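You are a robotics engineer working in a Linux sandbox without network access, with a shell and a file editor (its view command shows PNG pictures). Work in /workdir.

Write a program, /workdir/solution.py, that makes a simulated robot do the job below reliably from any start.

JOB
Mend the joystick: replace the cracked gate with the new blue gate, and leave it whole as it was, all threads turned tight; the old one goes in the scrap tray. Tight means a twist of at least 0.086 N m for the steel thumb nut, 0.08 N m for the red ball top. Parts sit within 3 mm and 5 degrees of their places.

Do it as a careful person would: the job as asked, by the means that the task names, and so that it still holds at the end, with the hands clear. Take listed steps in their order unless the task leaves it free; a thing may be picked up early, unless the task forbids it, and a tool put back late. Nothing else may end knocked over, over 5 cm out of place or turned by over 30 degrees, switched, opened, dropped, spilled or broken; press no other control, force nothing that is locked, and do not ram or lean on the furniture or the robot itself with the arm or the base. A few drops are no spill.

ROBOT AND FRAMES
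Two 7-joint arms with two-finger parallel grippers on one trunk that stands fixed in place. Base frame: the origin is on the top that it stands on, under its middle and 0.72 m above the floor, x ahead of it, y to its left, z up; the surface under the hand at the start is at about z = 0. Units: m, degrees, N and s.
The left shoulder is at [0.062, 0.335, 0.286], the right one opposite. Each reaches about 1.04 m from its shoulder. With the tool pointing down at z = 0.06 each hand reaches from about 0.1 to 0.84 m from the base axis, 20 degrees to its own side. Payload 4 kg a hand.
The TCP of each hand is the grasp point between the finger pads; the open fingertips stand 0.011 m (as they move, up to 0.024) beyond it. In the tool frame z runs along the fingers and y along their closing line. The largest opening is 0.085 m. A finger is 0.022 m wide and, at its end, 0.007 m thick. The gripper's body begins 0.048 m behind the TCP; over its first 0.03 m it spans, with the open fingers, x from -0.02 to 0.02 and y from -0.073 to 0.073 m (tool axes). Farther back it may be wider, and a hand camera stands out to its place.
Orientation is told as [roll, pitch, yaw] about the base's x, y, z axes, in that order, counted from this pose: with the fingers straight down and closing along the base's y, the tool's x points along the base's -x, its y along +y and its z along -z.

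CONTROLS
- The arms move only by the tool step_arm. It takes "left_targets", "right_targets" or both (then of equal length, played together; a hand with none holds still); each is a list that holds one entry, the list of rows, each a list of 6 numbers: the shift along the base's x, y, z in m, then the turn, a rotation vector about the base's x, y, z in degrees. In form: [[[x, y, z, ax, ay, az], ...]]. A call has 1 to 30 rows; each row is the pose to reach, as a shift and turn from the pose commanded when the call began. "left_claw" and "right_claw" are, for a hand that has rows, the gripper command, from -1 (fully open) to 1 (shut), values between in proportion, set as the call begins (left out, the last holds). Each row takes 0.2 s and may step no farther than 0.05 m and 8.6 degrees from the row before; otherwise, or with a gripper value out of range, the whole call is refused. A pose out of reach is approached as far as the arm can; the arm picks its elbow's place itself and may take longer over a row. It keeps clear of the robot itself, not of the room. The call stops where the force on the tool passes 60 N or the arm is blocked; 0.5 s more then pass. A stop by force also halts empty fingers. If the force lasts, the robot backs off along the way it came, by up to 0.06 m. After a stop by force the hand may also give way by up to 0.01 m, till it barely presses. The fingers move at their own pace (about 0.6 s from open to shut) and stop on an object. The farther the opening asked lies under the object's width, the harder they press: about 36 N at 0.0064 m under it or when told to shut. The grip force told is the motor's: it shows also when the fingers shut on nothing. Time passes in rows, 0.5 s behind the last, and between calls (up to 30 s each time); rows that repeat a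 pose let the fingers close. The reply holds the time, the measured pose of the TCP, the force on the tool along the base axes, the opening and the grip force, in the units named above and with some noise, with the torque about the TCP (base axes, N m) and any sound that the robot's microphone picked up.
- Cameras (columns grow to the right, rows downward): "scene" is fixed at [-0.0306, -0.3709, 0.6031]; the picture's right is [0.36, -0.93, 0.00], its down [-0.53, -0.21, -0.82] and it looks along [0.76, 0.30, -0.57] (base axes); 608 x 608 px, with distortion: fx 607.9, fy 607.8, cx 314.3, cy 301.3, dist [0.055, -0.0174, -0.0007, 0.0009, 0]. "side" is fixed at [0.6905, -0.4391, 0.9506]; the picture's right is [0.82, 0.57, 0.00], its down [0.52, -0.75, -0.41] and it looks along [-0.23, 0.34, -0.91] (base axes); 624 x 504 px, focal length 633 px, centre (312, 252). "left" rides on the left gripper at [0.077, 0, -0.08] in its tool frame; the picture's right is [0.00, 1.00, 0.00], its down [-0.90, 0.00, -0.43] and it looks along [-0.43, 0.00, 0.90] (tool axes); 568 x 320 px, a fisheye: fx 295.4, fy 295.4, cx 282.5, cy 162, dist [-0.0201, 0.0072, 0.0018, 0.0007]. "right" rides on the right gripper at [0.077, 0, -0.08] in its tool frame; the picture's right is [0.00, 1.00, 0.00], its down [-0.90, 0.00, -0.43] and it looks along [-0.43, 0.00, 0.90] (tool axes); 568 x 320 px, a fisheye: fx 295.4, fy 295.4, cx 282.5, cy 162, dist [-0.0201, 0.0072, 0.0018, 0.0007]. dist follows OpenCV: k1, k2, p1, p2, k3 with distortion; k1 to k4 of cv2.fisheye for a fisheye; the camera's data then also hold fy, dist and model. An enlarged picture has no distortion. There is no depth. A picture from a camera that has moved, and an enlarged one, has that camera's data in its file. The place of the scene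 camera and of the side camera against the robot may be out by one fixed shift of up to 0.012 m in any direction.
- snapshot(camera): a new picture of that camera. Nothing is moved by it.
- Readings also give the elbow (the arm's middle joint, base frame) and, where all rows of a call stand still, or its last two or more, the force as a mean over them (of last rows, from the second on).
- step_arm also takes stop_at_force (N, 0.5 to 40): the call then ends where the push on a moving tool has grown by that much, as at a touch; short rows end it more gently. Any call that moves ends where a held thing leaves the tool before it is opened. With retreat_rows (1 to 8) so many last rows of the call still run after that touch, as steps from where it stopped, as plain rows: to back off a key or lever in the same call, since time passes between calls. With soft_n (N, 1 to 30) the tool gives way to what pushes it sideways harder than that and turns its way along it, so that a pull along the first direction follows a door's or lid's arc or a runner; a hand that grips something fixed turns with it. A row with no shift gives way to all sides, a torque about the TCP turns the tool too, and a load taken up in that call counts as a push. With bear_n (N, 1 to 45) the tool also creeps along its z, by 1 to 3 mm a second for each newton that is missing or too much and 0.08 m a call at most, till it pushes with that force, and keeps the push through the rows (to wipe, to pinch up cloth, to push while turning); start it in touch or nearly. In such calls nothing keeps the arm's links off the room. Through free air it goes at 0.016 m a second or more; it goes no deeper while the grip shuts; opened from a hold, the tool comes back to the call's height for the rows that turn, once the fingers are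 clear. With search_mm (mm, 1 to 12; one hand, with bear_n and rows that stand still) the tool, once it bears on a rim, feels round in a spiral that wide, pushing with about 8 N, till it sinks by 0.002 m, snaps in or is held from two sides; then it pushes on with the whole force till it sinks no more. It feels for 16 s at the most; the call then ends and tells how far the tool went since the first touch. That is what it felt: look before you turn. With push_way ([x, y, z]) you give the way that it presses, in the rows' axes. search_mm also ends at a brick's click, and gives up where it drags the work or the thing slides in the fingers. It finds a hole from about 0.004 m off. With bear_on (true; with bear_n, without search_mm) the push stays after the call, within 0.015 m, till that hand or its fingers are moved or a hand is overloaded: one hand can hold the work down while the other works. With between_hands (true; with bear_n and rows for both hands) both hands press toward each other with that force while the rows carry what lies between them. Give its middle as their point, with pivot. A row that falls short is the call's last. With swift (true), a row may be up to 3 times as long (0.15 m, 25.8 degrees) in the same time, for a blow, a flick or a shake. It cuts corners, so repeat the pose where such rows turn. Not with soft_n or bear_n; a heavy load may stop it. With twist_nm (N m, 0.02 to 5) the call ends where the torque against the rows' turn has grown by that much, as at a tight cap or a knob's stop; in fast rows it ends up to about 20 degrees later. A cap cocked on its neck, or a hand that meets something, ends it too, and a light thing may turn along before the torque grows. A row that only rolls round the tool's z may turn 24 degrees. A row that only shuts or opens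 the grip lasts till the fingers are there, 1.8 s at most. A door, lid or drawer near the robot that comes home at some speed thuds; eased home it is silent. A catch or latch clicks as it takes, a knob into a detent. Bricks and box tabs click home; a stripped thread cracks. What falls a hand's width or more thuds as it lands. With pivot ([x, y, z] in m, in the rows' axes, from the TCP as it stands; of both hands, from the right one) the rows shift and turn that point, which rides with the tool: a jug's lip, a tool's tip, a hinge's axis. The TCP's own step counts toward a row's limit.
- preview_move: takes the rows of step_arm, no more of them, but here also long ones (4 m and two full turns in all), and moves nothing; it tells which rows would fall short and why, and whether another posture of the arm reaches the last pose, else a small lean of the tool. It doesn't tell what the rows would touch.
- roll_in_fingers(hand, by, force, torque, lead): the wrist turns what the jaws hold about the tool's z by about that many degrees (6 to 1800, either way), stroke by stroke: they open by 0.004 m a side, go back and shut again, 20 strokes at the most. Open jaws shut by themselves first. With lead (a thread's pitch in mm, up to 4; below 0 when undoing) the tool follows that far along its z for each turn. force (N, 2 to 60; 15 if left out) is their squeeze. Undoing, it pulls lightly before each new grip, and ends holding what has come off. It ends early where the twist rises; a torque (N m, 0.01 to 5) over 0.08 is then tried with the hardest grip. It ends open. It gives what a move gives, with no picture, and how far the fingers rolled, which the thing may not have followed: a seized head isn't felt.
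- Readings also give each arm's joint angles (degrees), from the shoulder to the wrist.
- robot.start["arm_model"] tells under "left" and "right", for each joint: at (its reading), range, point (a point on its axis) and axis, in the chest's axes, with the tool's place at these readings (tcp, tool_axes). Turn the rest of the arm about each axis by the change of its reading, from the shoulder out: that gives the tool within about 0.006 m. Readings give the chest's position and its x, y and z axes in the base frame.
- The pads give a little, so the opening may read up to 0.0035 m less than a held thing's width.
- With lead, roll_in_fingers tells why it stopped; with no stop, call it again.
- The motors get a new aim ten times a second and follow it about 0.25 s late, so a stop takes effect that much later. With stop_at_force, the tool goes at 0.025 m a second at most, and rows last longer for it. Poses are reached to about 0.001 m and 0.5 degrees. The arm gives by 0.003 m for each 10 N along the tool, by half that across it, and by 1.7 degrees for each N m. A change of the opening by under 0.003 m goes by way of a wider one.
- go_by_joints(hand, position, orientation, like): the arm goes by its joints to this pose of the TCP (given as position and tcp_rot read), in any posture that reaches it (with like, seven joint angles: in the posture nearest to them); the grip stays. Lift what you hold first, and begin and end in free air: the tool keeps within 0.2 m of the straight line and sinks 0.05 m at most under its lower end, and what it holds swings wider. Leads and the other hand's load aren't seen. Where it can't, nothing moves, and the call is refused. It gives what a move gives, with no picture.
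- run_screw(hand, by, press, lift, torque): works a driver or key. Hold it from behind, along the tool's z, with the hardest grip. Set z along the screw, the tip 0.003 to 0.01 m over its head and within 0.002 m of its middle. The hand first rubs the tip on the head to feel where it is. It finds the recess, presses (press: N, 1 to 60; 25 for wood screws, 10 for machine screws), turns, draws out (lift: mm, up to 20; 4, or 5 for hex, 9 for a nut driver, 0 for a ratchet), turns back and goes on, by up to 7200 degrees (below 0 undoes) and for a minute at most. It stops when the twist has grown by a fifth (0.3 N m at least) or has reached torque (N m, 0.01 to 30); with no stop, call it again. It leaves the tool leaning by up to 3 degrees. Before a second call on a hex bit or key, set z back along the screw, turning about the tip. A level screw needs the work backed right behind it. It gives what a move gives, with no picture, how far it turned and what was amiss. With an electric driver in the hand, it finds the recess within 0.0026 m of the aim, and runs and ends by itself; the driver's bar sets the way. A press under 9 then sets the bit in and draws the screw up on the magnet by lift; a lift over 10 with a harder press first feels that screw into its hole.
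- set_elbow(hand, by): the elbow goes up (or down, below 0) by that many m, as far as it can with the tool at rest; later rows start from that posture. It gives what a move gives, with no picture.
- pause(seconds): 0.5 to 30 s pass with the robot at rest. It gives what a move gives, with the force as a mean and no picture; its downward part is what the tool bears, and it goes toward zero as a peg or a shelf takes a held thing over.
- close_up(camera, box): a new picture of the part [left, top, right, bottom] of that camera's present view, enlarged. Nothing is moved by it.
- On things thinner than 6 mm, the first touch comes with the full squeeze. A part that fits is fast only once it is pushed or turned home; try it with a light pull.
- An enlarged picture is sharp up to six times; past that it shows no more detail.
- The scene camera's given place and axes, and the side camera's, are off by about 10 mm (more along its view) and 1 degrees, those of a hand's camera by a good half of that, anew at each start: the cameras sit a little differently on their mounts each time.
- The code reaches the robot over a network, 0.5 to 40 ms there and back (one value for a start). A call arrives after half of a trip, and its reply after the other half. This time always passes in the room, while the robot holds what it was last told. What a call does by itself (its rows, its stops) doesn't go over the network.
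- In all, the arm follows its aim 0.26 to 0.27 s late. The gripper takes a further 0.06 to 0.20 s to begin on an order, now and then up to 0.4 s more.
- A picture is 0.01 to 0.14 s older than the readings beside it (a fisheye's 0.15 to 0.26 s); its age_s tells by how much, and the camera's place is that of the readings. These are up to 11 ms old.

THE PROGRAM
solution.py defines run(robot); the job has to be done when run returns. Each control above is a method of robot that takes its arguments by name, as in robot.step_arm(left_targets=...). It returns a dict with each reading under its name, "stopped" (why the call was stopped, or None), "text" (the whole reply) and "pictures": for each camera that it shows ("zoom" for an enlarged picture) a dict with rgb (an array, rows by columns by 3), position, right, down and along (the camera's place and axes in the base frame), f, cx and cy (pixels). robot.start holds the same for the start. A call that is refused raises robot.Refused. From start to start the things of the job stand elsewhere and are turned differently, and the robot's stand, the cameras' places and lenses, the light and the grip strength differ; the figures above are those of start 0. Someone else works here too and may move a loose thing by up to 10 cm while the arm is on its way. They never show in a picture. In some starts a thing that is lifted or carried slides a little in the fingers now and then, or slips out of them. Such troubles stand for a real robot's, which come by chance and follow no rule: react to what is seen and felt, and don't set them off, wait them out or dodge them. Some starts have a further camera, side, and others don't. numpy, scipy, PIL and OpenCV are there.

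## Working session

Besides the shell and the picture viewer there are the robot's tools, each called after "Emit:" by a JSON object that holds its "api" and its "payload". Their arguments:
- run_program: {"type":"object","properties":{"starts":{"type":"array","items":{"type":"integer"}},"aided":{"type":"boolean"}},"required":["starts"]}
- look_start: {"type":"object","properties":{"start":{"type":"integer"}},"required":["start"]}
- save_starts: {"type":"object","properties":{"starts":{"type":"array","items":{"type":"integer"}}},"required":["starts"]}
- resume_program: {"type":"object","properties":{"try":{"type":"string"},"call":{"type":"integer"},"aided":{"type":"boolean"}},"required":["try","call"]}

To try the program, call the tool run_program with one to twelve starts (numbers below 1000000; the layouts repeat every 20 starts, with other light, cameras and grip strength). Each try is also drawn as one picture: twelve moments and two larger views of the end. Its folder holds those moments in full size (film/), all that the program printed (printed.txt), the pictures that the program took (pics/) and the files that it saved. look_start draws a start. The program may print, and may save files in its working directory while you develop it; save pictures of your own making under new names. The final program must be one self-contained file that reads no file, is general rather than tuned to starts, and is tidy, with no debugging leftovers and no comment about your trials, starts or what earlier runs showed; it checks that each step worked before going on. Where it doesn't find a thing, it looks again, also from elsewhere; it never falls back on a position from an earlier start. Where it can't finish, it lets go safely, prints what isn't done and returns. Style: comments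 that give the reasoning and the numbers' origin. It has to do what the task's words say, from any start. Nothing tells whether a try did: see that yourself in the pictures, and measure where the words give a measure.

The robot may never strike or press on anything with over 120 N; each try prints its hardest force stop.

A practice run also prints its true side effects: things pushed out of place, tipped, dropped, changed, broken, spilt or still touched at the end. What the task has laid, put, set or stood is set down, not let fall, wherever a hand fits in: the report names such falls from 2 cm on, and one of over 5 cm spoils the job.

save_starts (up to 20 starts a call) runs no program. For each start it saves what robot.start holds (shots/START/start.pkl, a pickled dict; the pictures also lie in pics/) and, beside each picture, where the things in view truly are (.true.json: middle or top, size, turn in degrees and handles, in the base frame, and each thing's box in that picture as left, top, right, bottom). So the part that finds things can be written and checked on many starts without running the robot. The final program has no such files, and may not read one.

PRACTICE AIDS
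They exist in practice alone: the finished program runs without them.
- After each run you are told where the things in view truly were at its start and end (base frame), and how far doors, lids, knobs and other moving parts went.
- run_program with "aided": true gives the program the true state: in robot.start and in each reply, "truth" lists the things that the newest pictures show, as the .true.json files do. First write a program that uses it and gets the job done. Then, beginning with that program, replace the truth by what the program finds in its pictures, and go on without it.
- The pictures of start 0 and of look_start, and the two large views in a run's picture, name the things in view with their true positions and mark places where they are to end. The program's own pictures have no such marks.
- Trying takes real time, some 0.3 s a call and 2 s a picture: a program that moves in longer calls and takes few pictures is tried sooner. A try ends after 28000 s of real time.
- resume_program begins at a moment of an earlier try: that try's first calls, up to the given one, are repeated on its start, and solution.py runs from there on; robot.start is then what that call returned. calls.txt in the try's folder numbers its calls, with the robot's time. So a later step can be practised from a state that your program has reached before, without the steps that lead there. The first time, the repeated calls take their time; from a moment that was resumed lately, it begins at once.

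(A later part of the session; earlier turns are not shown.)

```bash
cd /workdir; cat dev/bench.py; cat dev/e5.py
```

```text
# --------------------------------------------------------------------------- what stands where

# The middle and the half sizes of the part of the table that the right hand can work on.
WORK_AREA = np.array([0.62, -0.17]), (0.4, 0.28)

# In the board's frame: two pairs of rails lie across its far end, and the leaflet leans back
# from a line beyond its left edge.
RAILS, RAIL_SIZE = [(0.215, y) for y in (0.09, 0.03, -0.04, -0.1)], (0.07, 0.008)
LEAFLET_Y, LEAFLET_SLOPE, LEAFLET_Z = 0.18, 2.74, 0.265


class Bench:
    """What is known of the things on the table, and where there is room between them."""

    def __init__(self):
        self.case = None  # its pose
        self.board, self.tray = repair_board(), scrap_tray()
        self.ball, self.sleeve, self.cover = Ball(), dust_sleeve(), gate_cover()
        self.nuts = [thumb_nut("first thumb nut", STUDS[0]), thumb_nut("second thumb nut", STUDS[1])]
        self.old_gate, self.new_gate = gate("cracked gate", yellowness), gate("blue gate", blueness)
        self.new_gate.on_stack = False
        self.parts = [self.ball, self.sleeve, *self.nuts, self.cover, self.old_gate, self.new_gate]
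        self.taken_spots = []  # places where something unknown was felt

    def set_case(self, pose):
        self.case = pose
        for part in self.parts:
            if part.on_stack:
                part.lay(place(pose, part.seat), pose[2])

    def housing(self):
        """The case's outline: 270 by 160 mm, with the shaft 68 mm behind its middle."""
        return Thing("case", (0.27, 0.16, CASE_Z)).lay(place(self.case, [0.068, 0, 0]), self.case[2])

    def relief(self, points, margin, without):
        """The height of what stands at these points, but for one part; all is wider by a margin."""
        on_board, on_case = local(self.board.pose, points), local(self.case, points)
        case, well = self.housing().distance(points), apart(on_case, (0, 0), (0.11, 0.124))
        prisms = [(self.board.distance(points), BOARD_Z),
                  (case, WELL_Z), (np.maximum(case, -well), CASE_Z),
                  (apart(on_case, (0, 0), (0.01, 0.01)), SHAFT_TOP_Z),
                  *((apart(on_board, rail, RAIL_SIZE), RAIL_Z) for rail in RAILS),
                  *((apart(on_case, button, (0.032, 0.032)), BUTTON_Z + 0.001) for button in BUTTONS),
                  *((apart(on_case, stud, (0.008, 0.008)), STUD_TOP_Z) for stud in STUDS)]
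        if self.tray.at is not None:
            tray, z = self.tray.distance(points), self.tray.at[2]
            prisms += [(tray, z + TRAY_WALL), (np.maximum(tray, -TRAY_WALL - tray), z + self.tray.size[2])]
        for part in self.parts:
            if part is not without and part.at is not None:
                on_part = local(part.pose, points)
                prisms += [(apart(on_part, (0, 0), piece), part.at[2] + piece[3]) for piece in part.solid]
        leaflet = np.clip((on_board[1] + margin - LEAFLET_Y) * LEAFLET_SLOPE, 0, LEAFLET_Z)
        return np.max([leaflet, *(top * (distance < margin) for distance, top in prisms)], axis=0)

    def clearance(self, points, margin, without):
        return np.min(points[..., 2] - self.relief(points, margin, without))

    def floor(self, thing, point):
        """How high a thing rests if its middle is at this point."""
        if not isinstance(thing, Part):
            return BOARD_Z * (thing is self.tray and self.board.distance(point) < 0)
        if np.linalg.norm((point - place(self.case, thing.seat))[:2]) < 0.006:
            return thing.drop_height
        x, y = local(self.board.pose, point)
        spans_rails = not thing.round and abs(x - RAILS[0][0]) < 0.04 and abs(y) < 0.1
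        return max(float(self.relief(point, 0, thing)), RAIL_Z * spans_rails)

    def could_be(self, thing, at):
        """Not so for the leaflet's pictures of it, or for a nut where its twin is known to be."""
        twins = [nut for nut in self.nuts if thing in self.nuts and nut is not thing]
        return (all(np.linalg.norm((at - twin.at)[:2]) > 0.012 for twin in twins)
                and (thing is self.board or local(self.board.pose, at)[1] < LEAFLET_Y + 0.02))

    def could_lie(self, part, at, rot):
        """A part lies neither within other things nor in the air, and not where three grips missed it."""
        points = at + rot.apply(part.shape())
        misses = sum(np.linalg.norm((tcp - at)[:2]) < 0.02 for tcp, _ in part.failed_grips)
        return (self.could_be(part, at) and misses < 3 and self.clearance(points, -0.005, part) > -0.003
                and self.clearance(points, 0.005, part) < 0.005)

    def is_seated(self, part):
        x, y = local(self.case, part.at) - part.seat[:2]
        return (part.upright and np.hypot(x, y) < 0.004 and part.at[2] < part.drop_height + 0.004
                and (part.round or abs(wrap(part.yaw - self.case[2], 180)) < 5))

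    def is_scrapped(self, part):
        """The gate is 54 mm wide, so with its middle 25 mm within the tray it is within the walls."""
        return (part is self.old_gate and part.upright and self.tray.distance(part.at) < -0.025
                and part.at[2] < self.tray.at[2] + TRAY_WALL + 0.006)

    # ----------------------------------------------------------------------- room for the hand

    def hand_fits(self, part, tcp, angles, width, margin=0.001):
        """Whether the hand can come down to this pose, with nothing but the part in its way."""
        return can_come_down_on(tcp, angles) and self.clearance(
            tcp + attitude(*angles).apply(hand_shape(width)), margin, part) > -0.001

    def is_open(self, part, tcp, angles, _tilt, width):
        """Whether there is room for a grip, with the fingers 4 mm off, and it hasn't failed before."""
        return (self.hand_fits(part, tcp, angles, width + 0.008) and self.hand_fits(part, tcp, angles, width)
                and not any(np.linalg.norm(tcp - place_then) < 0.005
                            and (rot_then.inv() * attitude(*angles)).magnitude() < np.radians(20)
                            for place_then, rot_then in part.failed_grips))

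    def usual_grips(self, part):
        """The open grips on an upright part, the best first. Beyond its upright reach the hand
        leans outwards, and then by enough to keep its body off the case."""
        ways = []
        for turn in range(0, 360 * bool(part.upright), 30 if part.round else 180):
            grips = (part.grip_from_above(part.yaw + turn - 90, lean) for lean in (0, *range(25, 51)))
            grip = next((grip for grip in grips if can_come_down_on(*grip[:2])), None)
            if grip and self.is_open(part, *grip):
                room = min(self.room(part, part.at[None], part.yaw + turn)[0], 0.01)
                ways.append((room - 0.001 * grip[2] - 1e-5 * abs(wrap(turn)), grip))
        return [grip for _, grip in sorted(ways, key=lambda way: -way[0])]

    def viewpoints(self, point):
        """The hand's poses for a close look at a point, from different sides where it reaches."""
        stances = [(outward_yaw(point) + turn, lean, 0) for turn, lean in
                   ((90, 0), (-90, 0), (0, 20), (0, 0), (40, 40), (-40, 40), (0, 40), (0, 60))]
        poses = [(tcp_for_view(point, angles), angles) for angles in stances]
        return [pose for pose in poses if self.hand_fits(None, *pose, FULL_OPENING, 0.005)]

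    def room(self, part, spots, yaw, more=()):
        """For each spot, the gap that the hand keeps from all else when it holds the part there."""
        others = [self.housing(), self.tray, *self.taken_spots, *more]
        others += [other for other in self.parts
                   if other is not part and not other.on_stack and not other.astray]
        across, along = part.finger_room / 2
        outline = np.mgrid[-across:across:11j, -along:along:11j, 0:1].reshape(3, -1).T
        points = spots[:, None] + attitude(yaw).apply(outline)
        gaps = [other.distance(points).min(axis=1) for other in others
                if other.at[2] + other.size[2] > spots[0, 2] + 0.002]
        # The camera hangs as low as the shaft's top, and must keep off that and off the leaflet.
        camera = spots + attitude(yaw).apply([0, CAMERA_AT[0], 0])
        gaps += [np.linalg.norm(camera[:, :2] - self.case[:2], axis=1) - 0.03,
                 LEAFLET_Y - local(self.board.pose, camera)[1]]
        return np.min(gaps, axis=0)

    def free_spots(self, part, more=()):
        """Level, free places (spot, yaw) for a part, the best first. The board's far end is left
        alone, since the hand swings there to fetch the blue gate."""
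        plan = grid((-0.1, 0), (0.2, 0.15), BOARD_Z, 0.005).reshape(-1, 3)
        spots, options = place(self.board.pose, plan), []
        for turn in (0, 180, 90, 270):
            yaw, size = self.board.yaw + turn, part.size[1::-1] if turn % 180 else part.size[:2]
            margin = ((self.board.size[:2] - size) / 2 - np.abs(plan[:, :2])).min(axis=1)
            gap = np.minimum(self.room(part, spots, yaw, more), margin + (0 if part.round else 0.005))
            # Gaps over 2 cm are all as good; then short ways and little turning decide.
            score = (np.minimum(gap, 0.02) - 0.01 * np.linalg.norm(spots[:, :2] - self.case[:2], axis=1)
                     - 0.001 * (turn > 0))
            usable = (gap > 0.002) & (margin > 0) & within_reach(spots + up(TRAVEL_Z), [0])
            options += [(score[i], spots[i], yaw) for i in np.flatnonzero(usable)]
        if part in (self.old_gate, self.new_gate):
            # On a full board a gate can wait on the cover, which is not needed before it.
            options.append((-1, self.cover.at + up(self.cover.size[2]), self.cover.yaw))
        return [option[1:] for option in sorted(options, key=lambda option: -option[0])]

    def way_out(self, part):
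        """The shortest slide after which a part lies flat with room for the fingers, or None."""
        points, yaw = part.at + part.rot.apply(part.shape()), part.yaw
        flat = attitude(yaw).apply(part.shape())
        for length, turn in itertools.product(np.arange(0.01, 0.125, 0.01), range(0, 360, 30)):
            shift = attitude(yaw + turn).apply([length, 0, 0])
            at = part.at + shift
            at[2] = self.relief(at, 0, part)
            if (self.clearance(points + np.linspace(0, 1, 8)[:, None, None] * shift, -0.002, part) > -0.003
                    and self.clearance(at + flat, 0.002, part) > -0.001 and self.board.distance(at) < -0.01
                    and any(self.hand_fits(part, at + up(part.hold + tip_length(part.width)), [yaw + side],
                                           part.width + 0.008, 0.004) for side in (-90, 90))):
                return shift
        return None




# ---- experiment: injected slips along real carries
import os as _os
_plan={'left':None,'done':{}}
_P=0.55
_play,_carry,_release=Arm.play,Job.carry,Job.release
def _iplay(self,rows,width=None,**o):
    if self.load and _plan['left'] is not None and 'stop_at_force' in o and width is None:
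        rows=np.array(rows,float); cum=np.linalg.norm(np.diff(np.vstack([np.zeros(3),rows[:,:3]]),axis=0),axis=1).cumsum()
        if cum[-1]>_plan['left']:
            k=max(1,int(np.searchsorted(cum,_plan['left']))); _plan['left']=None
            _play(self,rows[:k],None,**o); job=_plan['job']
            log('INJECT',job.held.name,'case',np.round(local(job.case,job.held_at)*1000),'z',round(job.held_at[2]*1000))
            _play(self,[np.zeros(6)],min(self.opening+0.02,FULL_OPENING)); self.wait(); self.wait()
            self.adopt_measured(); raise Unfinished('it slipped (injected)')
        _plan['left']-=cum[-1]
    return _play(self,rows,width,**o)
def _icarry(self,tcp,angles):
    import inspect
    if 'rng' not in _plan: _plan['rng']=np.random.default_rng(int(abs(self.mount[0])*1e9))
    rng=_plan['rng']; step=[f.function for f in inspect.stack() if f.function in('remove','fit','scrap')]
    key=(self.held.name,tuple(step)); _plan['job']=self
    if step and key not in _plan['done']:
        _plan['done'][key]=1
        if rng.random()<_P: _plan['left']=rng.uniform(0.003,np.linalg.norm((tcp-self.arm.aim)[:2])+0.11)
    return _carry(self,tcp,angles)
def _irelease(self):
    _plan['left']=None; return _release(self)
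Arm.play,Job.carry,Job.release=_iplay,_icarry,_irelease
```

```bash
cd /workdir; sed -n 1,350p dev/job.py
```

```text
# --------------------------------------------------------------------------- the job

# The camera's place in the case's frame, its yaw against the case and its lean. Opposite yaws
# part the mount's shift from the case's place, and different leans and heights part its turn.
CALIBRATION_VIEWS = [((0.06, 0.06, 0.35), -90, 0), ((0.05, 0, 0.26), -250, 20),
                     ((0.07, -0.04, 0.235), -270, 0), ((0.17, 0, 0.27), -180, 0),
                     ((0.04, 0.11, 0.22), -90, -15), ((0, 0.077, 0.24), -90, 0)]

# One reading of the twist has 0.025 N m of noise, so the mean of the three highest is used. From
# 0.15 on, that is beyond what noise adds to the 0.086 asked for; the goal leaves more to spare.
TWIST_PROOF, TWIST_GOAL = 0.15, 0.22


class Job(Bench):
    def __init__(self, robot):
        super().__init__()
        self.robot, self.arm = robot, Arm(robot, "right")
        self.mount, self.carry_gap = np.zeros(6), CARRY_GAP
        # What is held, and how: its origin in the hand's frame, its tilt and its skew.
        self.held, self.grasp = None, None
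        self.doubts = []

    # ----------------------------------------------------------------------- getting about

    def rise(self):
        """Straight up to travel height; False if the hand or its load is held back."""
        arm = self.arm
        if arm.aim[2] > TRAVEL_Z - 0.01:
            return True
        # A part may be guided until it has left the shaft; the bare fingers are free after 2 cm.
        free = max(arm.aim[2] + 0.02, SHAFT_TOP_Z + 0.03 if self.held else 0)
        return arm.feel_to([*arm.aim[:2], min(free, TRAVEL_Z)], 6) and arm.move([*arm.aim[:2], TRAVEL_Z])

    def travel(self, to, angles, width=None):
        """At travel height or above, to the place over this one."""
        if not self.rise():
            raise Unfinished("the hand is held back")
        self.arm.move([*to[:2], max(to[2], TRAVEL_Z)], (wrist_yaw(angles[0], to), *angles[1:]), width)

    def place_camera(self, eye, *angles):
        self.travel(eye - tool_axes(attitude(*angles)) @ CAMERA_AT, angles)

    # ----------------------------------------------------------------------- looking

    def look(self, box=None):
        """A picture is up to 0.26 s older than the pose that goes with it, so the hand rests first."""
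        self.arm.wait()
        if self.arm.aim[2] > TRAVEL_Z - 0.01:
            self.arm.note_landing()
        if box is None:
            reply = self.robot.snapshot(camera="right")
        else:
            reply = self.robot.close_up(camera="right", box=box)
        keep(self, reply, box)  #DEV
        return View(reply["pictures"]["right" if box is None else "zoom"], self.mount)

    def close_views(self, point, count):
        for pose in self.viewpoints(point)[:count]:
            self.travel(*pose)
            yield self.look(MIDDLE)

    def surveys(self):
        """Pictures of the whole work area from several places, the first from high over its
        middle. With this lean the camera looks nearly straight down."""
        for eye in [(0.6, -0.12, 0.48), (0.5, -0.22, 0.34), (0.7, -0.22, 0.34), (0.58, -0.05, 0.34)]:
            self.place_camera(np.array(eye), -90, 20)
            yield self.look()

    def calibrate(self):
        """Find the case and the camera's true mount together, from views round the buttons. The
        mount is given to 6 mm or so, and the studs need less than one."""
        self.arm.by_joints(np.array([0.6, -0.17, 0.38]), -90, 20)
        for overview in self.surveys():
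            pose = spot_case(overview, *WORK_AREA)
            if pose is None:
                continue
            views = [overview]
            for eye, yaw, lean in CALIBRATION_VIEWS:
                self.place_camera(place(pose, eye), pose[2] + yaw, lean)
                views.append(self.look())
            middle = place(pose, BUTTONS.mean(axis=0))[:2]
            rough = [(view, spot_case(view, middle, (0.09, 0.09))) for view in views]
            sightings = [(view, see_buttons(view, guess, 0.005)) for view, guess in rough
                         if guess is not None]
            sightings = [(view, pairs) for view, pairs in sightings if len(pairs) >= 3]
            if len(sightings) < 5:
                continue
            pose, mount, _ = adjust(sightings, pose, self.mount, True)
            sightings = [(view, see_buttons(view, pose, 0.001) + see_stack(view, pose))
                         for view, _ in sightings]
            if min(len(pairs) for _, pairs in sightings) < 3:
                continue
            pose, mount, miss = adjust(sightings, pose, mount, True)
            log("CAL", pose, mount, miss, [len(p) for _, p in sightings])  #DEV
            # Marks are found to 0.2 pixels; views that disagree by more saw the case move.
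            if miss < 0.4:
                self.mount = mount
                return self.set_case(pose)
        raise Unfinished("the joystick was not found")

    def check_case(self, part):
        """Go over a part's seat and measure the case anew: it stands loose, and may have moved."""
        pose, search = self.case, self.surveys()
        for _ in range(6):
            if self.held:
                self.travel(*self.hand_pose(place(pose, part.seat), pose[2]))
            else:
                self.travel(place(pose, part.seat), (pose[2] - 90, 0), part.width + 0.01)
            view = self.look()
            pairs = see_buttons(view, pose, 0.004)
            if len(pairs) >= 5:
                exact, _, miss = adjust([(view, pairs)], pose, self.mount, False)
                log("CASE", np.round(exact * [1000, 1000, 1], 2), len(pairs), round(miss, 2))  #DEV
                if miss < 0.5:
                    return self.set_case(exact)
            rough = spot_case(view, pose[:2], (0.28, 0.2))
            if rough is None or np.linalg.norm(rough[:2] - pose[:2]) < 0.002:
                rough = spot_case(next(search, view), *WORK_AREA)
            pose = pose if rough is None else rough
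        raise Unfinished("the case was not found again")

    def case_has_stayed(self):
        """From low down, too few buttons show to measure the case, but enough to tell a shift."""
        view = self.look()
        marks = [(place(self.case, button), pixel) for button, pixel in see_buttons(view, self.case, 0.003)]
        misses = [np.linalg.norm(view.project(at) - pixel) / view.pixels_per_metre(at) for at, pixel in marks]
        log("STAYED", np.round(np.array(misses) * 1000, 2))  #DEV
        return len(misses) >= 3 and np.median(misses) < 0.0007

    def sightings(self, thing, view, around, half, levels):
        found = thing.search(view, around[:2], half, levels, lambda point: self.floor(thing, point))
        log("SEARCH", thing.name, [(round(s, 2), np.round(a * 1000, 1).tolist(), round(float(y), 1)) for s, a, y in found[:3]])  #DEV
        return [(share, at, yaw) for share, at, yaw in found if self.could_be(thing, at)]

    def inspect(self, thing, point):
        """Look closely round a point; True if the thing stands there, and its place is then noted."""
        for _ in range(2):
            found = [sighting for view in self.close_views(point, 1)
                     for sighting in self.sightings(thing, view, point, (0.1, 0.1), [self.floor(thing, point)])]
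            if not found or found[0][0] < 0.7 * thing.needs:
                return False
            share, at, yaw = found[0]
            if share >= thing.needs and np.linalg.norm((at - point)[:2]) < 0.03:
                thing.lay(at, thing.nearest_yaw(yaw))
                return True
            point = at
        return False

    def likenesses(self, thing, view):
        found = self.sightings(thing, view, *WORK_AREA, (0.01, CASE_Z))
        return [at for share, at, _ in found[:3] if share > 0.6 * thing.needs]

    def locate(self, thing):
        """Find it upright: where it was last, else closely at each likely place on the table."""
        return (thing.at is not None and self.inspect(thing, thing.at)) or any(
            self.inspect(thing, at) for view in self.surveys() for at in self.likenesses(thing, view))

    def inspect_fallen(self, part, point):
        """Look round a point from three sides; True if the part lies there, in whatever way."""
        for _ in range(2):
            views = list(self.close_views(np.array([*point[:2], 0.04]), 3))
            poses = fallen_poses(part, views, point) if len(views) > 1 else []
            log("FALLEN", part.name, np.round(point * 1000), *(f"| {a:.2f} {np.round((p + r.apply(part.middle)) * 1000, 1)} t{np.degrees(np.arccos(r.apply(up(1))[2])):.0f} {self.could_lie(part, p, r):d}" for a, p, r in poses[:5]))  #DEV
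            agreement, at, rot = next((pose for pose in poses if self.could_lie(part, *pose[1:])), (0, point, None))
            # The true pose agrees by 0.55 or more once it is in the middle of the pictures.
            if agreement > 0.55 and np.linalg.norm((at - point)[:2]) < 0.035:
                part.lay_as_seen(views, at, rot, self.floor(part, at))
                return True
            if agreement < 0.4 or np.linalg.norm((at - point)[:2]) < 0.02:
                return False
            point = at
        return False

    def locate_fallen(self, part):
        """Find it however it lies: where it was last, where the like of it shows, then everywhere."""
        tiles = sorted(grid(*WORK_AREA, 0, 0.11).reshape(-1, 3), key=lambda tile: np.linalg.norm(tile - part.at))
        if not (self.inspect_fallen(part, part.at) or any(
                self.inspect_fallen(part, at) for at in [*self.likenesses(part, next(self.surveys())), *tiles])):
            part.failed_grips.clear()
            raise Unfinished(f"the {part.name} was not found")

    def take_stock(self):
        """Find everything before anything is taken apart."""
        for view in self.surveys():
            found = self.sightings(self.board, view, self.case, (0.45, 0.32), [0.0])
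            if found and found[0][0] >= self.board.needs:
                self.board.lay(*found[0][1:])
                break
        else:
            raise Unfinished("the board was not found")
        for thing in (self.tray, self.new_gate):
            found = self.sightings(thing, view, *WORK_AREA, [0.01])
            if found and found[0][0] >= thing.needs:
                thing.lay(*found[0][1:])
            elif not self.locate(thing):
                raise Unfinished(f"the {thing.name} was not found")

    # ----------------------------------------------------------------------- what is held

    def held_pose(self, grasp):
        return self.arm.position + self.arm.rot.apply(grasp[:3]), self.arm.rot * turn_in_hand(*grasp[3:])

    @property
    def held_at(self):
        return self.held_pose(self.grasp)[0]

    def measure_grasp(self, resting=False):
        """See how the part sits in the fingers; False if it isn't seen as it should be.

        One picture can't tell a shift along the fingers from one across them. While the part
        still rests, its height is known and the picture gives the other; later, gravity can only
        have drawn it down, or a push up."""
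        view = self.look(FINGERS)
        if resting:
            way, shifts = attitude(self.arm.yaw).apply([1, 0, 0]), np.arange(-4, 4.1, 0.5)
            spread = [0.001, 0.0005, 2e-5, 0.1, 0.2]
        else:
            way, shifts = up(1), np.arange(-9, 7.1, 0.5)
            spread = [0.0001, 0.0002, 0.001, 0.3, 0.1]
        nudge = np.array([*self.arm.rot.inv().apply(way), 0, 0]) / 1000
        grasp, share = self.held.fit(view, self.held_pose, [self.grasp + s * nudge for s in shifts],
                                     spread, 0.001)
        log("GRASP", self.held.name, resting, np.round(self.grasp * [1e3, 1e3, 1e3, 1, 1], 2), np.round((grasp - self.grasp) * [1e3, 1e3, 1e3, 1, 1], 2), round(share, 2))  #DEV
        # The fingers hide up to a third of the outline.
        if share >= 0.8 * self.held.needs:
            self.grasp = grasp
            return True
        return False

    def level_attitude(self, yaw):
        """The hand's angles that hold the part as level as it can, and turned like this."""
        tilt, skew = np.clip(self.grasp[3], *LEAN_RANGE), self.grasp[4]
        if self.held.round:
            return yaw - 90, tilt if abs(tilt) > 4 else 0.0, 0.0
        return yaw - 90 - skew, tilt, 0.0

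    def burden(self, angles):
        """Points all over the hand and its load, counted from the TCP."""
        load = self.grasp[:3] + turn_in_hand(*self.grasp[3:]).apply(self.held.shape())
        return attitude(*angles).apply(np.vstack([hand_shape(self.arm.load), load]))

    def hand_pose(self, spot, yaw):
        """The hand's pose at which its load, or else its own lowest point, stands on a spot."""
        angles = self.level_attitude(yaw)
        middle = self.grasp[:3] + turn_in_hand(*self.grasp[3:]).apply(self.held.middle)
        tcp = spot - attitude(*angles).apply(middle)
        return np.array([*tcp[:2], spot[2] - self.burden(angles)[:, 2].min()]), angles

    def carry(self, tcp, angles):
        """Lift the load and take it over a place: slowly, and low over whatever is on the way."""
        arm = self.arm
        begin, end = np.array([[*arm.aim, arm.yaw, *arm.tilts], [*tcp, wrist_yaw(angles[0], tcp), *angles[1:]]])
        # From pose to pose, 12 mm or 7 degrees, no point near the table skips the 8 mm margins.
        steps = max(np.linalg.norm((end - begin)[:2]) / 0.012, np.abs(end - begin)[3:].sum() / 7)
        path = np.linspace(begin, end, int(steps) + 2)
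        heights = [-self.clearance(self.burden(pose[3:]) + [*pose[:2], 0], 0.008, self.held) for pose in path]
        path[:, 2] = np.minimum(maximum_filter(heights, 3) + self.carry_gap, TRAVEL_Z)
        if not arm.feel_to([*arm.aim[:2], max(path[0, 2], arm.aim[2] + 0.001)], 6):
            raise Unfinished(f"the {self.held.name} does not come free")
        if not arm.move(path[-1, :3], path[-1, 3:], via=path[1:-1], stop_at_force=8):
            self.carry_gap += 0.008
            raise Unfinished(f"the {self.held.name} met something on its way")
        arm.note_landing()

    def clasp(self, part, width):
        """Shut the fingers, and check by their opening that the part is squarely between them."""
        self.arm.fingers(0)
        if not -0.003 < self.arm.opening - width < 0.0015:
            raise Unfinished(f"the fingers did not close on the {part.name}")
        self.held, self.arm.load = part, width
        part.astray, part.failed_grips = True, []

    def grip(self, part, tcp, angles, tilt, width):
        """Come down with 5 mm of room at each finger, at last along the fingers, and hold the part."""
        arm, before = self.arm, tcp + attitude(*angles).apply(up(0.015))
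        part.failed_grips.append((tcp, attitude(*angles)))
        self.travel(before, angles, width + 0.01)
        if arm.feel_to(before) and arm.feel_to(tcp):
            arm.note_landing()
            if arm.position[2] - tcp[2] > 0.0008:
                arm.feel_to(arm.aim + up(0.002))
                arm.feel_to(tcp)
        elif arm.position[2] - tcp[2] > 0.002:
            raise Unfinished(f"the fingers met something over the {part.name}")
        else:
            arm.move(arm.aim + up(0.0015))  # the tips swing down as they shut
        self.clasp(part, width)
        middle = arm.rot.inv().apply(part.at + part.rot.apply(part.middle) - arm.position) * [1, 0, 1]
        self.grasp = np.array([*(middle - turn_in_hand(tilt, 0).apply(part.middle)), tilt, 0])

    def release(self):
        """Open by 4 mm a side, which still leaves the fingers room in the tray."""
        part, self.held = self.held, None
        if part:
            part.lay(self.held_at, self.arm.yaw + 90)
        self.arm.fingers(min(self.arm.opening + 0.009, FULL_OPENING))

    # ----------------------------------------------------------------------- laying things down

    def set_down(self, spot, yaw):
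        """Lower the part until it touches, and let go. It may hang some millimetres low in the
        fingers; a touch that comes earlier than that is on something else."""
        part, (tcp, angles) = self.held, self.hand_pose(spot, yaw)
        self.carry(tcp, angles)
        if not self.arm.feel_to(tcp + up(0.009)) or self.arm.feel_to(tcp - up(0.009), force=3, step=0.002):
            if self.tray.distance(spot) > 0:
                self.taken_spots.append(Thing("unknown", (*part.finger_room, 0.05)).lay(spot, yaw))
            raise Unfinished(f"the {part.name} did not touch down where it should")
        log("PUT", part.name, np.round(self.held_at * 1000, 1))  #DEV
        self.release()
        # A round part that was turned over on the way may not have come to stand upright.
        part.at[2], part.astray = spot[2], part.round and angles[1] != 0

    def put_aside(self, part):
        kept = []
        if self.cover.on_stack:
            # The cover comes last and needs the most room, so its place is kept free.
            kept = [Thing("kept", (*self.cover.finger_room, 0.01)).lay(*spot)
                    for spot in self.free_spots(self.cover)[:1]]
        for spot, yaw in self.free_spots(part, kept):
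            if self.hand_fits(part, *self.hand_pose(spot, yaw), self.arm.load + 0.009, 0.002):
                log("SPOT", part.name, np.round(local(self.board.pose, spot), 3), yaw - self.board.yaw)  #DEV
                return self.set_down(spot, yaw)
        raise Unfinished(f"there is no free place for the {part.name}")

    # ----------------------------------------------------------------------- picking things up

    def swivel(self, part):
        """Turn a far plate towards the shoulder, since a leaning hand only grips it lengthwise.

        Squeezing it askew would wedge it. So the fingers stay open and straddle it like a
        spanner, 38 degrees askew: the most at which they still pass its 54 mm with 3 mm to spare."""
        arm = self.arm
        askew = wrap(part.yaw - 90 - outward_yaw(part.at) - 20, 180) + 20
        yaw = outward_yaw(part.at) + askew - np.sign(askew) * 38
        # Turned further than this it would drop between its rails.
        turn = -np.sign(askew) * np.clip(abs(askew) - 25, 10, 45)

        def pose(share, lean, width):
            # The fingers' corners dip 5 mm down its sides. It is also drawn 8 mm off the case.
            angles = yaw + share * turn, lean
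            behind = attitude(angles[0]).apply([0.003, 0, 0])
            away = attitude(self.case[2]).apply([0.008 * share, 0, 0])
            return tcp_for_tips(part.at + behind + away + up(0.005), angles, width), angles

        lean = next((lean for lean in range(30, 56) if within_reach(*pose(0, lean, FULL_OPENING))), None)
        if lean is None:
            raise Unfinished(f"the {part.name} is out of reach")
        log("SWIVEL", askew, yaw, turn, lean)  #DEV
        self.travel(*pose(0, lean, FULL_OPENING), FULL_OPENING)
```

```bash
cd /workdir; sed -n 350,700p dev/job.py
```

```text
        self.travel(*pose(0, lean, FULL_OPENING), FULL_OPENING)
        if not arm.feel_to(pose(0, lean, FULL_OPENING)[0]):
            raise Unfinished(f"the fingers met something over the {part.name}")
        arm.move(pose(0, lean, 0.077)[0], width=0.077, rest=1, stop_at_force=10)
        for share in (1 / 3, 2 / 3, 1):
            if not arm.move(*pose(share, lean, 0.077), step=0.0008, stop_at_force=10):
                break
        arm.fingers(FULL_OPENING)

    def drag(self, part):
        """Press on a part with shut fingertips, and slide it to where there is room to grip it."""
        top, shift = part.at + part.rot.apply(part.middle) + part.middle, self.way_out(part)
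        on_buttons = part.distance(place(self.case, BUTTONS)).min() < BUTTON_RADIUS
        stances = [(outward_yaw(top) + turn, lean, 0) for lean in (0, 30, 45) for turn in (0, 45, -45, 90, -90)]
        poses = [(tcp_for_tips(top, angles, 0), angles) for angles in stances if shift is not None]
        poses = [(tcp, angles) for tcp, angles in poses
                 if all(self.hand_fits(part, tcp + share * shift, angles, 0) for share in (0, 0.5, 1))]
        log("DRAG", part.name, shift, len(poses), on_buttons)  #DEV
        if not poses or on_buttons and top[2] > CASE_Z:
            part.failed_grips.clear()
            raise Unfinished(f"there is no way to get at the {part.name}")
        part.astray = True
        self.travel(*poses[0], 0)
        self.arm.feel_to(poses[0][0] - up(0.004), force=3)
        rows = [[*shift * share, 0, 0, 0] for share in np.linspace(0, 1, 20)]
        self.arm.play(rows, bear_n=6, push_way=[0, 0, -1])

    def find(self, part):
        """See to it that a part is on its seat, or stands upright where the fingers can take it.

        A fallen part is pinched as it lies and stood aside, which takes two goes from upside down."""
        if part.on_stack and not part.astray:
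            return
        for attempt in range(12):
            if part.astray or not self.locate(part):
                self.locate_fallen(part)
            part.on_stack = self.is_seated(part)
            if part.on_stack or self.is_scrapped(part) or self.usual_grips(part):
                part.astray = False
                return
            if attempt < 3 and part.upright and not part.round and not can_come_down_on(part.at, [0]):
                self.swivel(part)
            elif pinch := next((grip for grip in pinches(part) if self.is_open(part, *grip)), None):
                log("PINCH", part.name, np.round(pinch[0] * 1000, 1), np.round(pinch[1]), round(pinch[2]), pinch[3])  #DEV
                self.grip(part, *pinch)
                self.put_aside(part)
                part.astray = True
            else:
                self.drag(part)
        raise Unfinished(f"the {part.name} could not be stood upright")

    def take(self, part):
        """Get hold of a part that has been found, and free it from its thread."""
        log("== take", part.name)  #DEV
        if part.on_stack:
            self.check_case(part)
        if part.on_stack and part.pitch:
            self.unscrew(part)
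            self.measure_grasp()
        else:
            self.grip(part, *part.grip_from_above(part.yaw - 90) if part.on_stack else self.usual_grips(part)[0])
            self.measure_grasp(resting=True)
        part.on_stack = False

    # ----------------------------------------------------------------------- threads

    def stroke_ends(self, part):
        """The yaws between which the wrist can turn there: the clockwise end first."""
        middle = outward_yaw(place(self.case, part.seat))
        return middle - 160, middle + 160

    def regrip(self, part, turns_out, yaw):
        """Let go of a part that is so many turns off its seat, turn back, and hold it again."""
        at = place(self.case, part.seat) + up(part.pitch * np.clip(turns_out, 0, THREAD_TURNS))
        self.held = None
        self.arm.move(at + up(part.hold + tip_length(part.width)), width=part.width + 0.009, rest=2)
        self.arm.note_landing()
        self.arm.roll(self.arm.yaw - yaw)
        self.clasp(part, part.width)
        self.grasp[:3] = 0, 0, at[2] - self.arm.position[2]

    def is_held_by_thread(self):
        """A light pull; the arm gives 1.2 mm before it feels 4 N."""
        return not self.arm.feel_to(self.arm.aim + up(0.006), step=0.001)

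    def unscrew(self, part):
        begin, end = self.stroke_ends(part)
        self.arm.roll(self.arm.yaw - begin)
        self.grip(part, *part.grip_from_above(self.arm.yaw))
        turns = 0.0
        for _ in range(THREAD_TURNS + 5):
            turns -= self.arm.roll(self.arm.yaw - end) / 360
            if not self.is_held_by_thread() and self.arm.feel_to(self.arm.aim + up(0.008), 6):
                log("UNSCREWED", round(turns, 2))  #DEV
                return
            self.regrip(part, turns, begin)
        raise Unfinished(f"the {part.name} does not come off its thread")

    def tighten(self, part):
        """Turn on in small steps, and return the twist that the part withstood. It is read right
        after each step, while the hand still turns; at rest it ebbs away.

        The ball runs up against a hard stop, so it goes by single degrees. The nut's twist grows
        over some 35 degrees, and a weak grip cams over its corners, one every 45 degrees."""
        step, count = (1.0, 30) if part is self.ball else (3.0, 45)
        twists = []
        for _ in range(count):
            self.arm.roll(step)
            twists.append(self.arm.read("ft_torque")[2])
            twist = np.mean(sorted(twists)[-3:])
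            if twist >= TWIST_GOAL or twists[-1] >= 1.5 * TWIST_GOAL:
                break
        return twist

    def screw_home(self, part):
        arm = self.arm
        end, begin = self.stroke_ends(part)
        turns = arm.roll(arm.yaw - end, bear_n=3, twist_nm=0.07) / 360
        if not self.is_held_by_thread():
            raise Unfinished(f"the {part.name} did not catch its thread")
        part.on_stack, twists = True, []
        for _ in range(THREAD_TURNS + 6):
            self.regrip(part, THREAD_TURNS - turns, begin)
            # A fast stroke ends 20 degrees late, which is too late for the ball's hard stop.
            pace = 8 if part is self.ball and turns > THREAD_TURNS - 2 else 23
            turns += arm.roll(arm.yaw - end, pace, twist_nm=0.07) / 360
            if arm.reply["stopped"]:
                self.regrip(part, THREAD_TURNS - turns, begin)
                twists.append(self.tighten(part))
                log("TIGHT", part.name, round(turns, 2), twists)  #DEV
                if twists[-1] >= TWIST_PROOF or len(twists) == 4:
                    break
        if not (self.measure_grasp() and abs(self.held_at[2] - part.seat[2]) < 0.002):
            raise Unfinished(f"the {part.name} did not run down to its seat")
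        log("HOME", part.name, np.round(self.held_at * 1000, 1))  #DEV
        if max(twists, default=0) < TWIST_PROOF:
            self.doubts.append(f"the {part.name} was not felt to be tight")

    # ----------------------------------------------------------------------- putting together

    def settle(self, goal, yaw):
        """Bring the part within 0.35 mm of the line through the goal, and within 0.4 degrees.

        Each move lands with a scatter of its own, but the readings are exact and a creep keeps
        the line. So the hand bobs by 2 mm until a landing is good."""
        arm = self.arm
        yaw, lean, _ = self.level_attitude(yaw)
        for attempt in range(16):
            askew = not self.held.round and abs(wrap(arm.read("tcp_rot")[2] - yaw)) > 0.4
            if askew:
                arm.aim_rot = arm.rot
            elif np.linalg.norm((self.held_at - goal)[:2]) < 0.00035:
                break
            tcp = goal - arm.rot.apply(self.grasp[:3]) + up(0.002 * (attempt % 2 == 0))
            arm.move(tcp, (wrist_yaw(yaw, tcp), lean) if askew else None, rest=2)
            arm.note_landing()
        log("SETTLED", attempt, np.round((self.held_at - goal) * 1000, 2))  #DEV

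    def slide_on(self, part):
        """Creep down with 3 N until the part is as low as it goes. Where it sticks on a tip or a
        shoulder, feel round in a spiral of 2 mm, lightly enough to leave the case standing."""
        arm, spirals = self.arm, 0
        press = dict(bear_n=3, push_way=[0, 0, -1])
        while True:
            before = self.held_at[2]
            # With 3 N it creeps about 1 mm a row.
            arm.play(np.zeros((int(np.clip((before - part.drop_height) * 1000 + 3, 5, 30)), 6)), **press)
            log("CREEP", round(self.held_at[2] * 1000, 1))  #DEV
            if self.held_at[2] < part.drop_height + 0.001:
                return
            if before - self.held_at[2] > 0.001:
                continue
            # It may be home after all, having slid down in the fingers.
            if self.measure_grasp() and self.held_at[2] < part.drop_height + 0.0012:
                return
            if spirals == 3:
                raise Unfinished(f"the {part.name} does not slide on")
            spirals += 1
            steps = np.arange(1, 29)
            path = 0.0022 * np.minimum(steps / 22, 1) * np.exp(1j * (0.7 * steps + 2 * spirals))
            arm.play([[p.real, p.imag, 0, 0, 0, 0] for p in (*path, 0j, 0j)], **press)

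    # ----------------------------------------------------------------------- the steps

    def remove(self, part):
        """Take a part off the stack and lay it aside."""
        if part.on_stack or part.astray:
            self.find(part)
            self.take(part)
            self.put_aside(part)

    def scrap(self, part):
        """Lay the cracked gate in the tray, and look again until it is seen lying there."""
        for _ in range(3):
            if not self.locate(self.tray):
                raise Unfinished("the scrap tray was not found")
            self.find(part)
            if self.is_scrapped(part):
                return
            self.take(part)
            spot = self.tray.at + up(TRAY_WALL)
            # The tray fits the gate either way round; the camera goes on the side with more room.
            self.set_down(spot, min(self.tray.yaw, self.tray.yaw + 180, key=lambda yaw: max(
                0.15, local(self.board.pose, spot + attitude(yaw).apply([0, CAMERA_AT[0], 0]))[1])))
        raise Unfinished(f"the {part.name} is not in the tray")

    def fit(self, part):
        """Put a part in its place on the stack, and screw it tight if it has a thread."""
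        if not part.astray:  # a fallen one may hide the buttons
            self.check_case(part)
        self.find(part)
        self.take(part)
        log("== fit", part.name)  #DEV
        if part.round and self.level_attitude(0)[1]:
            raise Unfinished(f"the {part.name} is not held upright")
        goal = place(self.case, [*part.seat[:2], part.entry + 0.006])
        self.carry(*self.hand_pose(goal, self.case[2]))
        if not self.case_has_stayed():
            self.check_case(part)
            goal = place(self.case, [*part.seat[:2], part.entry + 0.006])
        if not self.measure_grasp():
            raise Unfinished(f"the {part.name} sits askew in the fingers")
        tcp, angles = self.hand_pose(goal, self.case[2])
        self.arm.move([*tcp[:2], self.arm.aim[2]], (wrist_yaw(angles[0], tcp), *angles[1:]))
        if not self.arm.feel_to(tcp):
            raise Unfinished(f"the {part.name} met something over its place")
        self.arm.note_landing()
        self.settle(goal, self.case[2])
        self.slide_on(part)
        # Only round its studs or its shaft can a part be this low and still in line.
        if np.linalg.norm((self.held_at - goal)[:2]) > 0.003 or self.held_at[2] < part.seat[2] - 0.004:
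            raise Unfinished(f"the {part.name} went beside its place")
        if part.pitch:
            self.screw_home(part)
        self.release()
        part.on_stack, part.astray = True, False
        self.set_case(self.case)

    def check_stack(self, part):
        """A last look at the joystick: the ball and both nuts must show at their places."""
        self.check_case(part)
        found = see_stack(self.look(MIDDLE), self.case)
        log("STACK", len(found))  #DEV
        if len(found) < 3:
            self.doubts.append("the ball and the nuts were not all seen in their places")

    # ----------------------------------------------------------------------- the whole of it

    def get_clear(self):
        """After a failed step, go up: with the part if it comes freely, else without it."""
        with suppress(Unfinished):
            if self.held and self.arm.load and self.rise():
                return
        self.release()
        self.rise()

    def recover(self, part):
        """Get the hand free and empty. A part that is set down and gripped anew sits squarely again."""
        self.get_clear()
        with suppress(Unfinished):  # a knock may have moved the case, or a fallen plate hide it
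            self.check_case(part)
        if self.held and self.arm.load:
            self.measure_grasp()
            self.put_aside(self.held)
        elif self.held:
            self.release()

    def persist(self, step, part):
        """Do a step; after a failure, start it afresh from wherever things then are."""
        for failures in range(8):
            try:
                if failures:
                    self.recover(part)
                    # If it goes wrong again, the part may not lie as it is thought to.
                    part.astray |= failures > 1
                return step(part)
            except (Unfinished, self.robot.Refused) as trouble:
                log("!! TROUBLE", part.name, trouble)  #DEV
                print(f"Trouble with the {part.name}: {trouble}.")
        raise Unfinished(f"gave up on the {part.name}")

    def steps(self):
        """Last down is first up, so no part lies in the way of the fingers for another."""
        stack = [self.cover, *self.nuts[::-1], self.sleeve, self.ball]
        return [*((f"take off the {part.name}", self.remove, part) for part in stack[::-1]),
                ("lay the cracked gate in the scrap tray", self.scrap, self.old_gate),
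                *((f"fit the {part.name}", self.fit, part) for part in (self.new_gate, *stack)),
                ("check the scrap tray", self.scrap, self.old_gate),
                ("check the joystick", self.check_stack, self.ball)]

    def withdraw(self):
        """Set down whatever is still held, and leave the hand high over the work."""
        for _ in range(3):
            with suppress(Unfinished, self.robot.Refused):
                if self.held:
                    self.recover(self.held)
                return self.place_camera(np.array([0.6, -0.12, 0.48]), -90, 20)


def run(robot):
    # The left hand starts over the leaflet, where the right one's wrist would meet it.
    left = Arm(robot, "left")
    for stop in ([*left.aim[:2], 0.4], [0.36, 0.3, 0.42]):
        with suppress(Unfinished):  # with a joint at its end, it gets as near as it can
            left.move(stop)
    job = Job(robot)
    to_do = job.steps()
    try:
        job.calibrate()
        job.take_stock()
        while to_do:
            job.persist(*to_do[0][1:])
            to_do.pop(0)
    except (Unfinished, robot.Refused) as trouble:
        print(f"Stopped: {trouble}. Not done: {'; '.join(name for name, *_ in to_do)}.")
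    job.withdraw()
    for doubt in job.doubts:
        print(f"Not sure: {doubt}.")
    if not to_do and not job.doubts:
        print("The joystick is mended.")
```

```bash
cd /workdir; cat dev/sum.sh dev/lg.sh; ls runs | tail -12; for s in 200 201 202 203; do echo "=== $s"; cat runs/018_start$s/printed.txt | cut -c1-200 | head -30; done
```

```text
#!/bin/sh
# sum.sh run-dir : the story of the slips
python3 - "$@" <<'P'
import sys,re
N={'ball':'red ball','dust':'white dust','first':'steel','second':'steel','gate':'clear','cracked':'cracked','blue':'blue'}
for d in sys.argv[1:]:
    print('####',d); L=open(d+'/log.txt').read().split('\n'); T={}; last=None; cur=None; nf=0; pic=''; seen={}
    for l in L:
        if l.startswith('        true'):
            k=l.split('[')[0].strip()[5:]; T[k]=l.split(k)[1].strip(); seen[k]=1
        if l.startswith('  pic'): pic=l.split()[1][:4]
        if re.match('INJECT|!! TROUBLE|PINCH|DRAG|FALLEN|BORE',l):
            l=l.replace('np.float64','')
            if l.startswith('FALLEN'):
                nf+=1
                if nf>2: continue
                key=N[l.split()[1]]; tr=[v for k,v in T.items() if k.startswith(key)]
                l='   '+pic+' '+re.sub(r' +',' ','|'.join(l.split('|')[:3]))[7:]+'  TRUE '+' '.join(tr)
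            else: nf=0
            if l.startswith('!!') and 'injected' in l: continue
            key=re.sub(r'[-0-9. ]','',l)
            print(l[:210])
P
#!/bin/sh
# lg.sh log pattern before after [nth]
n=$(grep -n "$2" $1 | sed -n "${5:-1}p" | cut -d: -f1)
sed -n "$((n-$3)),$((n+$4))p" $1 | sed -E "s/-> \[([^]]*)\]/[\1]/; s/np.float64//g; s/ g=[0-9.]+ j7=[-0-9.]+//; s/'push_way': \[0, 0, -1\]//; s/'stop_at_force'/sf/; s/ Tz=[-0-9.]+//; s/\(right hand\)//; s/; the commanded pose is now the measured one//" | cut -c1-${W:-190}
017_start160
017_start161
017_start162
017_start163
018_start200
018_start201
018_start202
018_start203
018_start204
018_start205
018_start206
018_start207
=== 200
Trouble with the dust sleeve: it slipped (injected).
Trouble with the gate cover: it slipped out of the fingers.
Trouble with the cracked gate: it slipped (injected).
Trouble with the cracked gate: there is no way to get at the cracked gate.
Trouble with the cracked gate: there is no way to get at the cracked gate.
Trouble with the cracked gate: there is no way to get at the cracked gate.
Trouble with the cracked gate: there is no way to get at the cracked gate.
Trouble with the cracked gate: there is no way to get at the cracked gate.
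Trouble with the cracked gate: there is no way to get at the cracked gate.
Trouble with the cracked gate: there is no way to get at the cracked gate.
Stopped: gave up on the cracked gate. Not done: lay the cracked gate in the scrap tray; fit the blue gate; fit the gate cover; fit the second thumb nut; fit the first thumb nut; fit the dust sleeve; f
=== 201
Trouble with the ball top: it slipped (injected).
Trouble with the dust sleeve: it slipped (injected).
Trouble with the second thumb nut: it slipped (injected).
Trouble with the second thumb nut: the second thumb nut was not found.
Trouble with the second thumb nut: it slipped out of the fingers.
Trouble with the second thumb nut: the second thumb nut was not found.
Trouble with the second thumb nut: the second thumb nut was not found.
Trouble with the second thumb nut: the second thumb nut was not found.
Trouble with the second thumb nut: the second thumb nut was not found.
Trouble with the second thumb nut: the second thumb nut was not found.
Stopped: gave up on the second thumb nut. Not done: take off the second thumb nut; take off the gate cover; lay the cracked gate in the scrap tray; fit the blue gate; fit the gate cover; fit the secon
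=== 202
Trouble with the ball top: it slipped (injected).
Trouble with the gate cover: it slipped (injected).
Trouble with the gate cover: there is no way to get at the gate cover.
Trouble with the gate cover: the gate cover was not found.
Trouble with the gate cover: there is no way to get at the gate cover.
Trouble with the gate cover: there is no way to get at the gate cover.
Trouble with the gate cover: there is no way to get at the gate cover.
Trouble with the gate cover: the arm stopped short (out of reach).
Trouble with the gate cover: the arm stopped short (out of reach).
Stopped: gave up on the gate cover. Not done: take off the gate cover; lay the cracked gate in the scrap tray; fit the blue gate; fit the gate cover; fit the second thumb nut; fit the first thumb nut;
=== 203
Trouble with the first thumb nut: it slipped out of the fingers.
Trouble with the second thumb nut: it slipped (injected).
Trouble with the gate cover: it slipped (injected).
Trouble with the second thumb nut: the fingers did not close on the second thumb nut.
Trouble with the second thumb nut: the second thumb nut is not held upright.
Trouble with the second thumb nut: it slipped (injected).
Trouble with the dust sleeve: it slipped (injected).
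Trouble with the ball top: it slipped (injected).
Trouble with the cracked gate: the scrap tray was not found.
Not sure: the ball and the nuts were not all seen in their places.
```

```bash
cd /workdir; for s in 204 205 206 207; do echo "=== $s"; cat runs/018_start$s/printed.txt | cut -c1-200 | head -30; done; grep -h STAYED runs/018_start20*/log.txt | head -40; grep -h STACK runs/018_start20*/log.txt
```

```text
=== 204
Trouble with the ball top: it slipped (injected).
Trouble with the ball top: the arm stopped short (out of reach).
Trouble with the ball top: the arm stopped short (out of reach).
Trouble with the ball top: the arm stopped short (out of reach).
Trouble with the ball top: the arm stopped short (out of reach).
Trouble with the ball top: the arm stopped short (out of reach).
Trouble with the ball top: the arm stopped short (out of reach).
Trouble with the ball top: the arm stopped short (out of reach).
Stopped: gave up on the ball top. Not done: take off the ball top; take off the dust sleeve; take off the first thumb nut; take off the second thumb nut; take off the gate cover; lay the cracked gate 
=== 205
Trouble with the second thumb nut: it slipped (injected).
Trouble with the second thumb nut: it slipped (injected).
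Trouble with the second thumb nut: there is no way to get at the second thumb nut.
Trouble with the second thumb nut: there is no way to get at the second thumb nut.
Trouble with the second thumb nut: there is no way to get at the second thumb nut.
Trouble with the second thumb nut: there is no way to get at the second thumb nut.
Trouble with the second thumb nut: there is no way to get at the second thumb nut.
Trouble with the second thumb nut: there is no way to get at the second thumb nut.
Trouble with the second thumb nut: there is no way to get at the second thumb nut.
Stopped: gave up on the second thumb nut. Not done: fit the second thumb nut; fit the first thumb nut; fit the dust sleeve; fit the ball top; check the scrap tray; check the joystick.
=== 206
Trouble with the ball top: it slipped (injected).
Trouble with the ball top: the arm stopped short (out of reach).
Trouble with the ball top: the arm stopped short (out of reach).
Trouble with the ball top: the arm stopped short (out of reach).
Trouble with the ball top: the arm stopped short (out of reach).
Trouble with the ball top: the arm stopped short (out of reach).
Trouble with the ball top: the arm stopped short (out of reach).
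Trouble with the ball top: the arm stopped short (out of reach).
Stopped: gave up on the ball top. Not done: take off the ball top; take off the dust sleeve; take off the first thumb nut; take off the second thumb nut; take off the gate cover; lay the cracked gate 
=== 207
Trouble with the ball top: it slipped (injected).
Trouble with the gate cover: it slipped (injected).
Trouble with the blue gate: it slipped (injected).
Trouble with the gate cover: it slipped (injected).
Trouble with the second thumb nut: it slipped (injected).
Trouble with the first thumb nut: it slipped out of the fingers.
Trouble with the first thumb nut: the first thumb nut was not found.
Trouble with the first thumb nut: the fingers did not close on the first thumb nut.
Trouble with the first thumb nut: the arm stopped short (out of reach).
Trouble with the first thumb nut: the arm stopped short (out of reach).
Trouble with the first thumb nut: the arm stopped short (out of reach).
Trouble with the first thumb nut: the arm stopped short (out of reach).
Trouble with the first thumb nut: the arm stopped short (out of reach).
Stopped: gave up on the first thumb nut. Not done: fit the first thumb nut; fit the dust sleeve; fit the ball top; check the scrap tray; check the joystick.
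STAYED [0.16 0.2  0.08 0.18 0.18 0.09]
STAYED [0.15 0.4  0.14 0.25 0.16 0.16]
STAYED [0.41 0.33 0.58 0.65 0.64]
STAYED [0.22 0.17 0.4  0.4  0.48]
STAYED [0.23 0.21 0.22 0.3  0.43]
STAYED [0.19 0.11 0.37 0.16 0.15 0.12]
STAYED [0.18 0.32 0.19 0.13 0.14 0.16]
STAYED [0.35 0.53 0.09 0.47 0.21]
STAYED [0.09 0.25 0.2  0.13 0.2  0.14]
STAYED [0.29 0.18 0.35 0.3  0.24 0.29]
STAYED [0.07 0.13 0.16 0.04 0.04 0.07]
STAYED [0.22 0.34 0.59 0.47 0.29 0.27]
STAYED [0.24 0.17 0.19 0.19 0.3 ]
STACK 2
```

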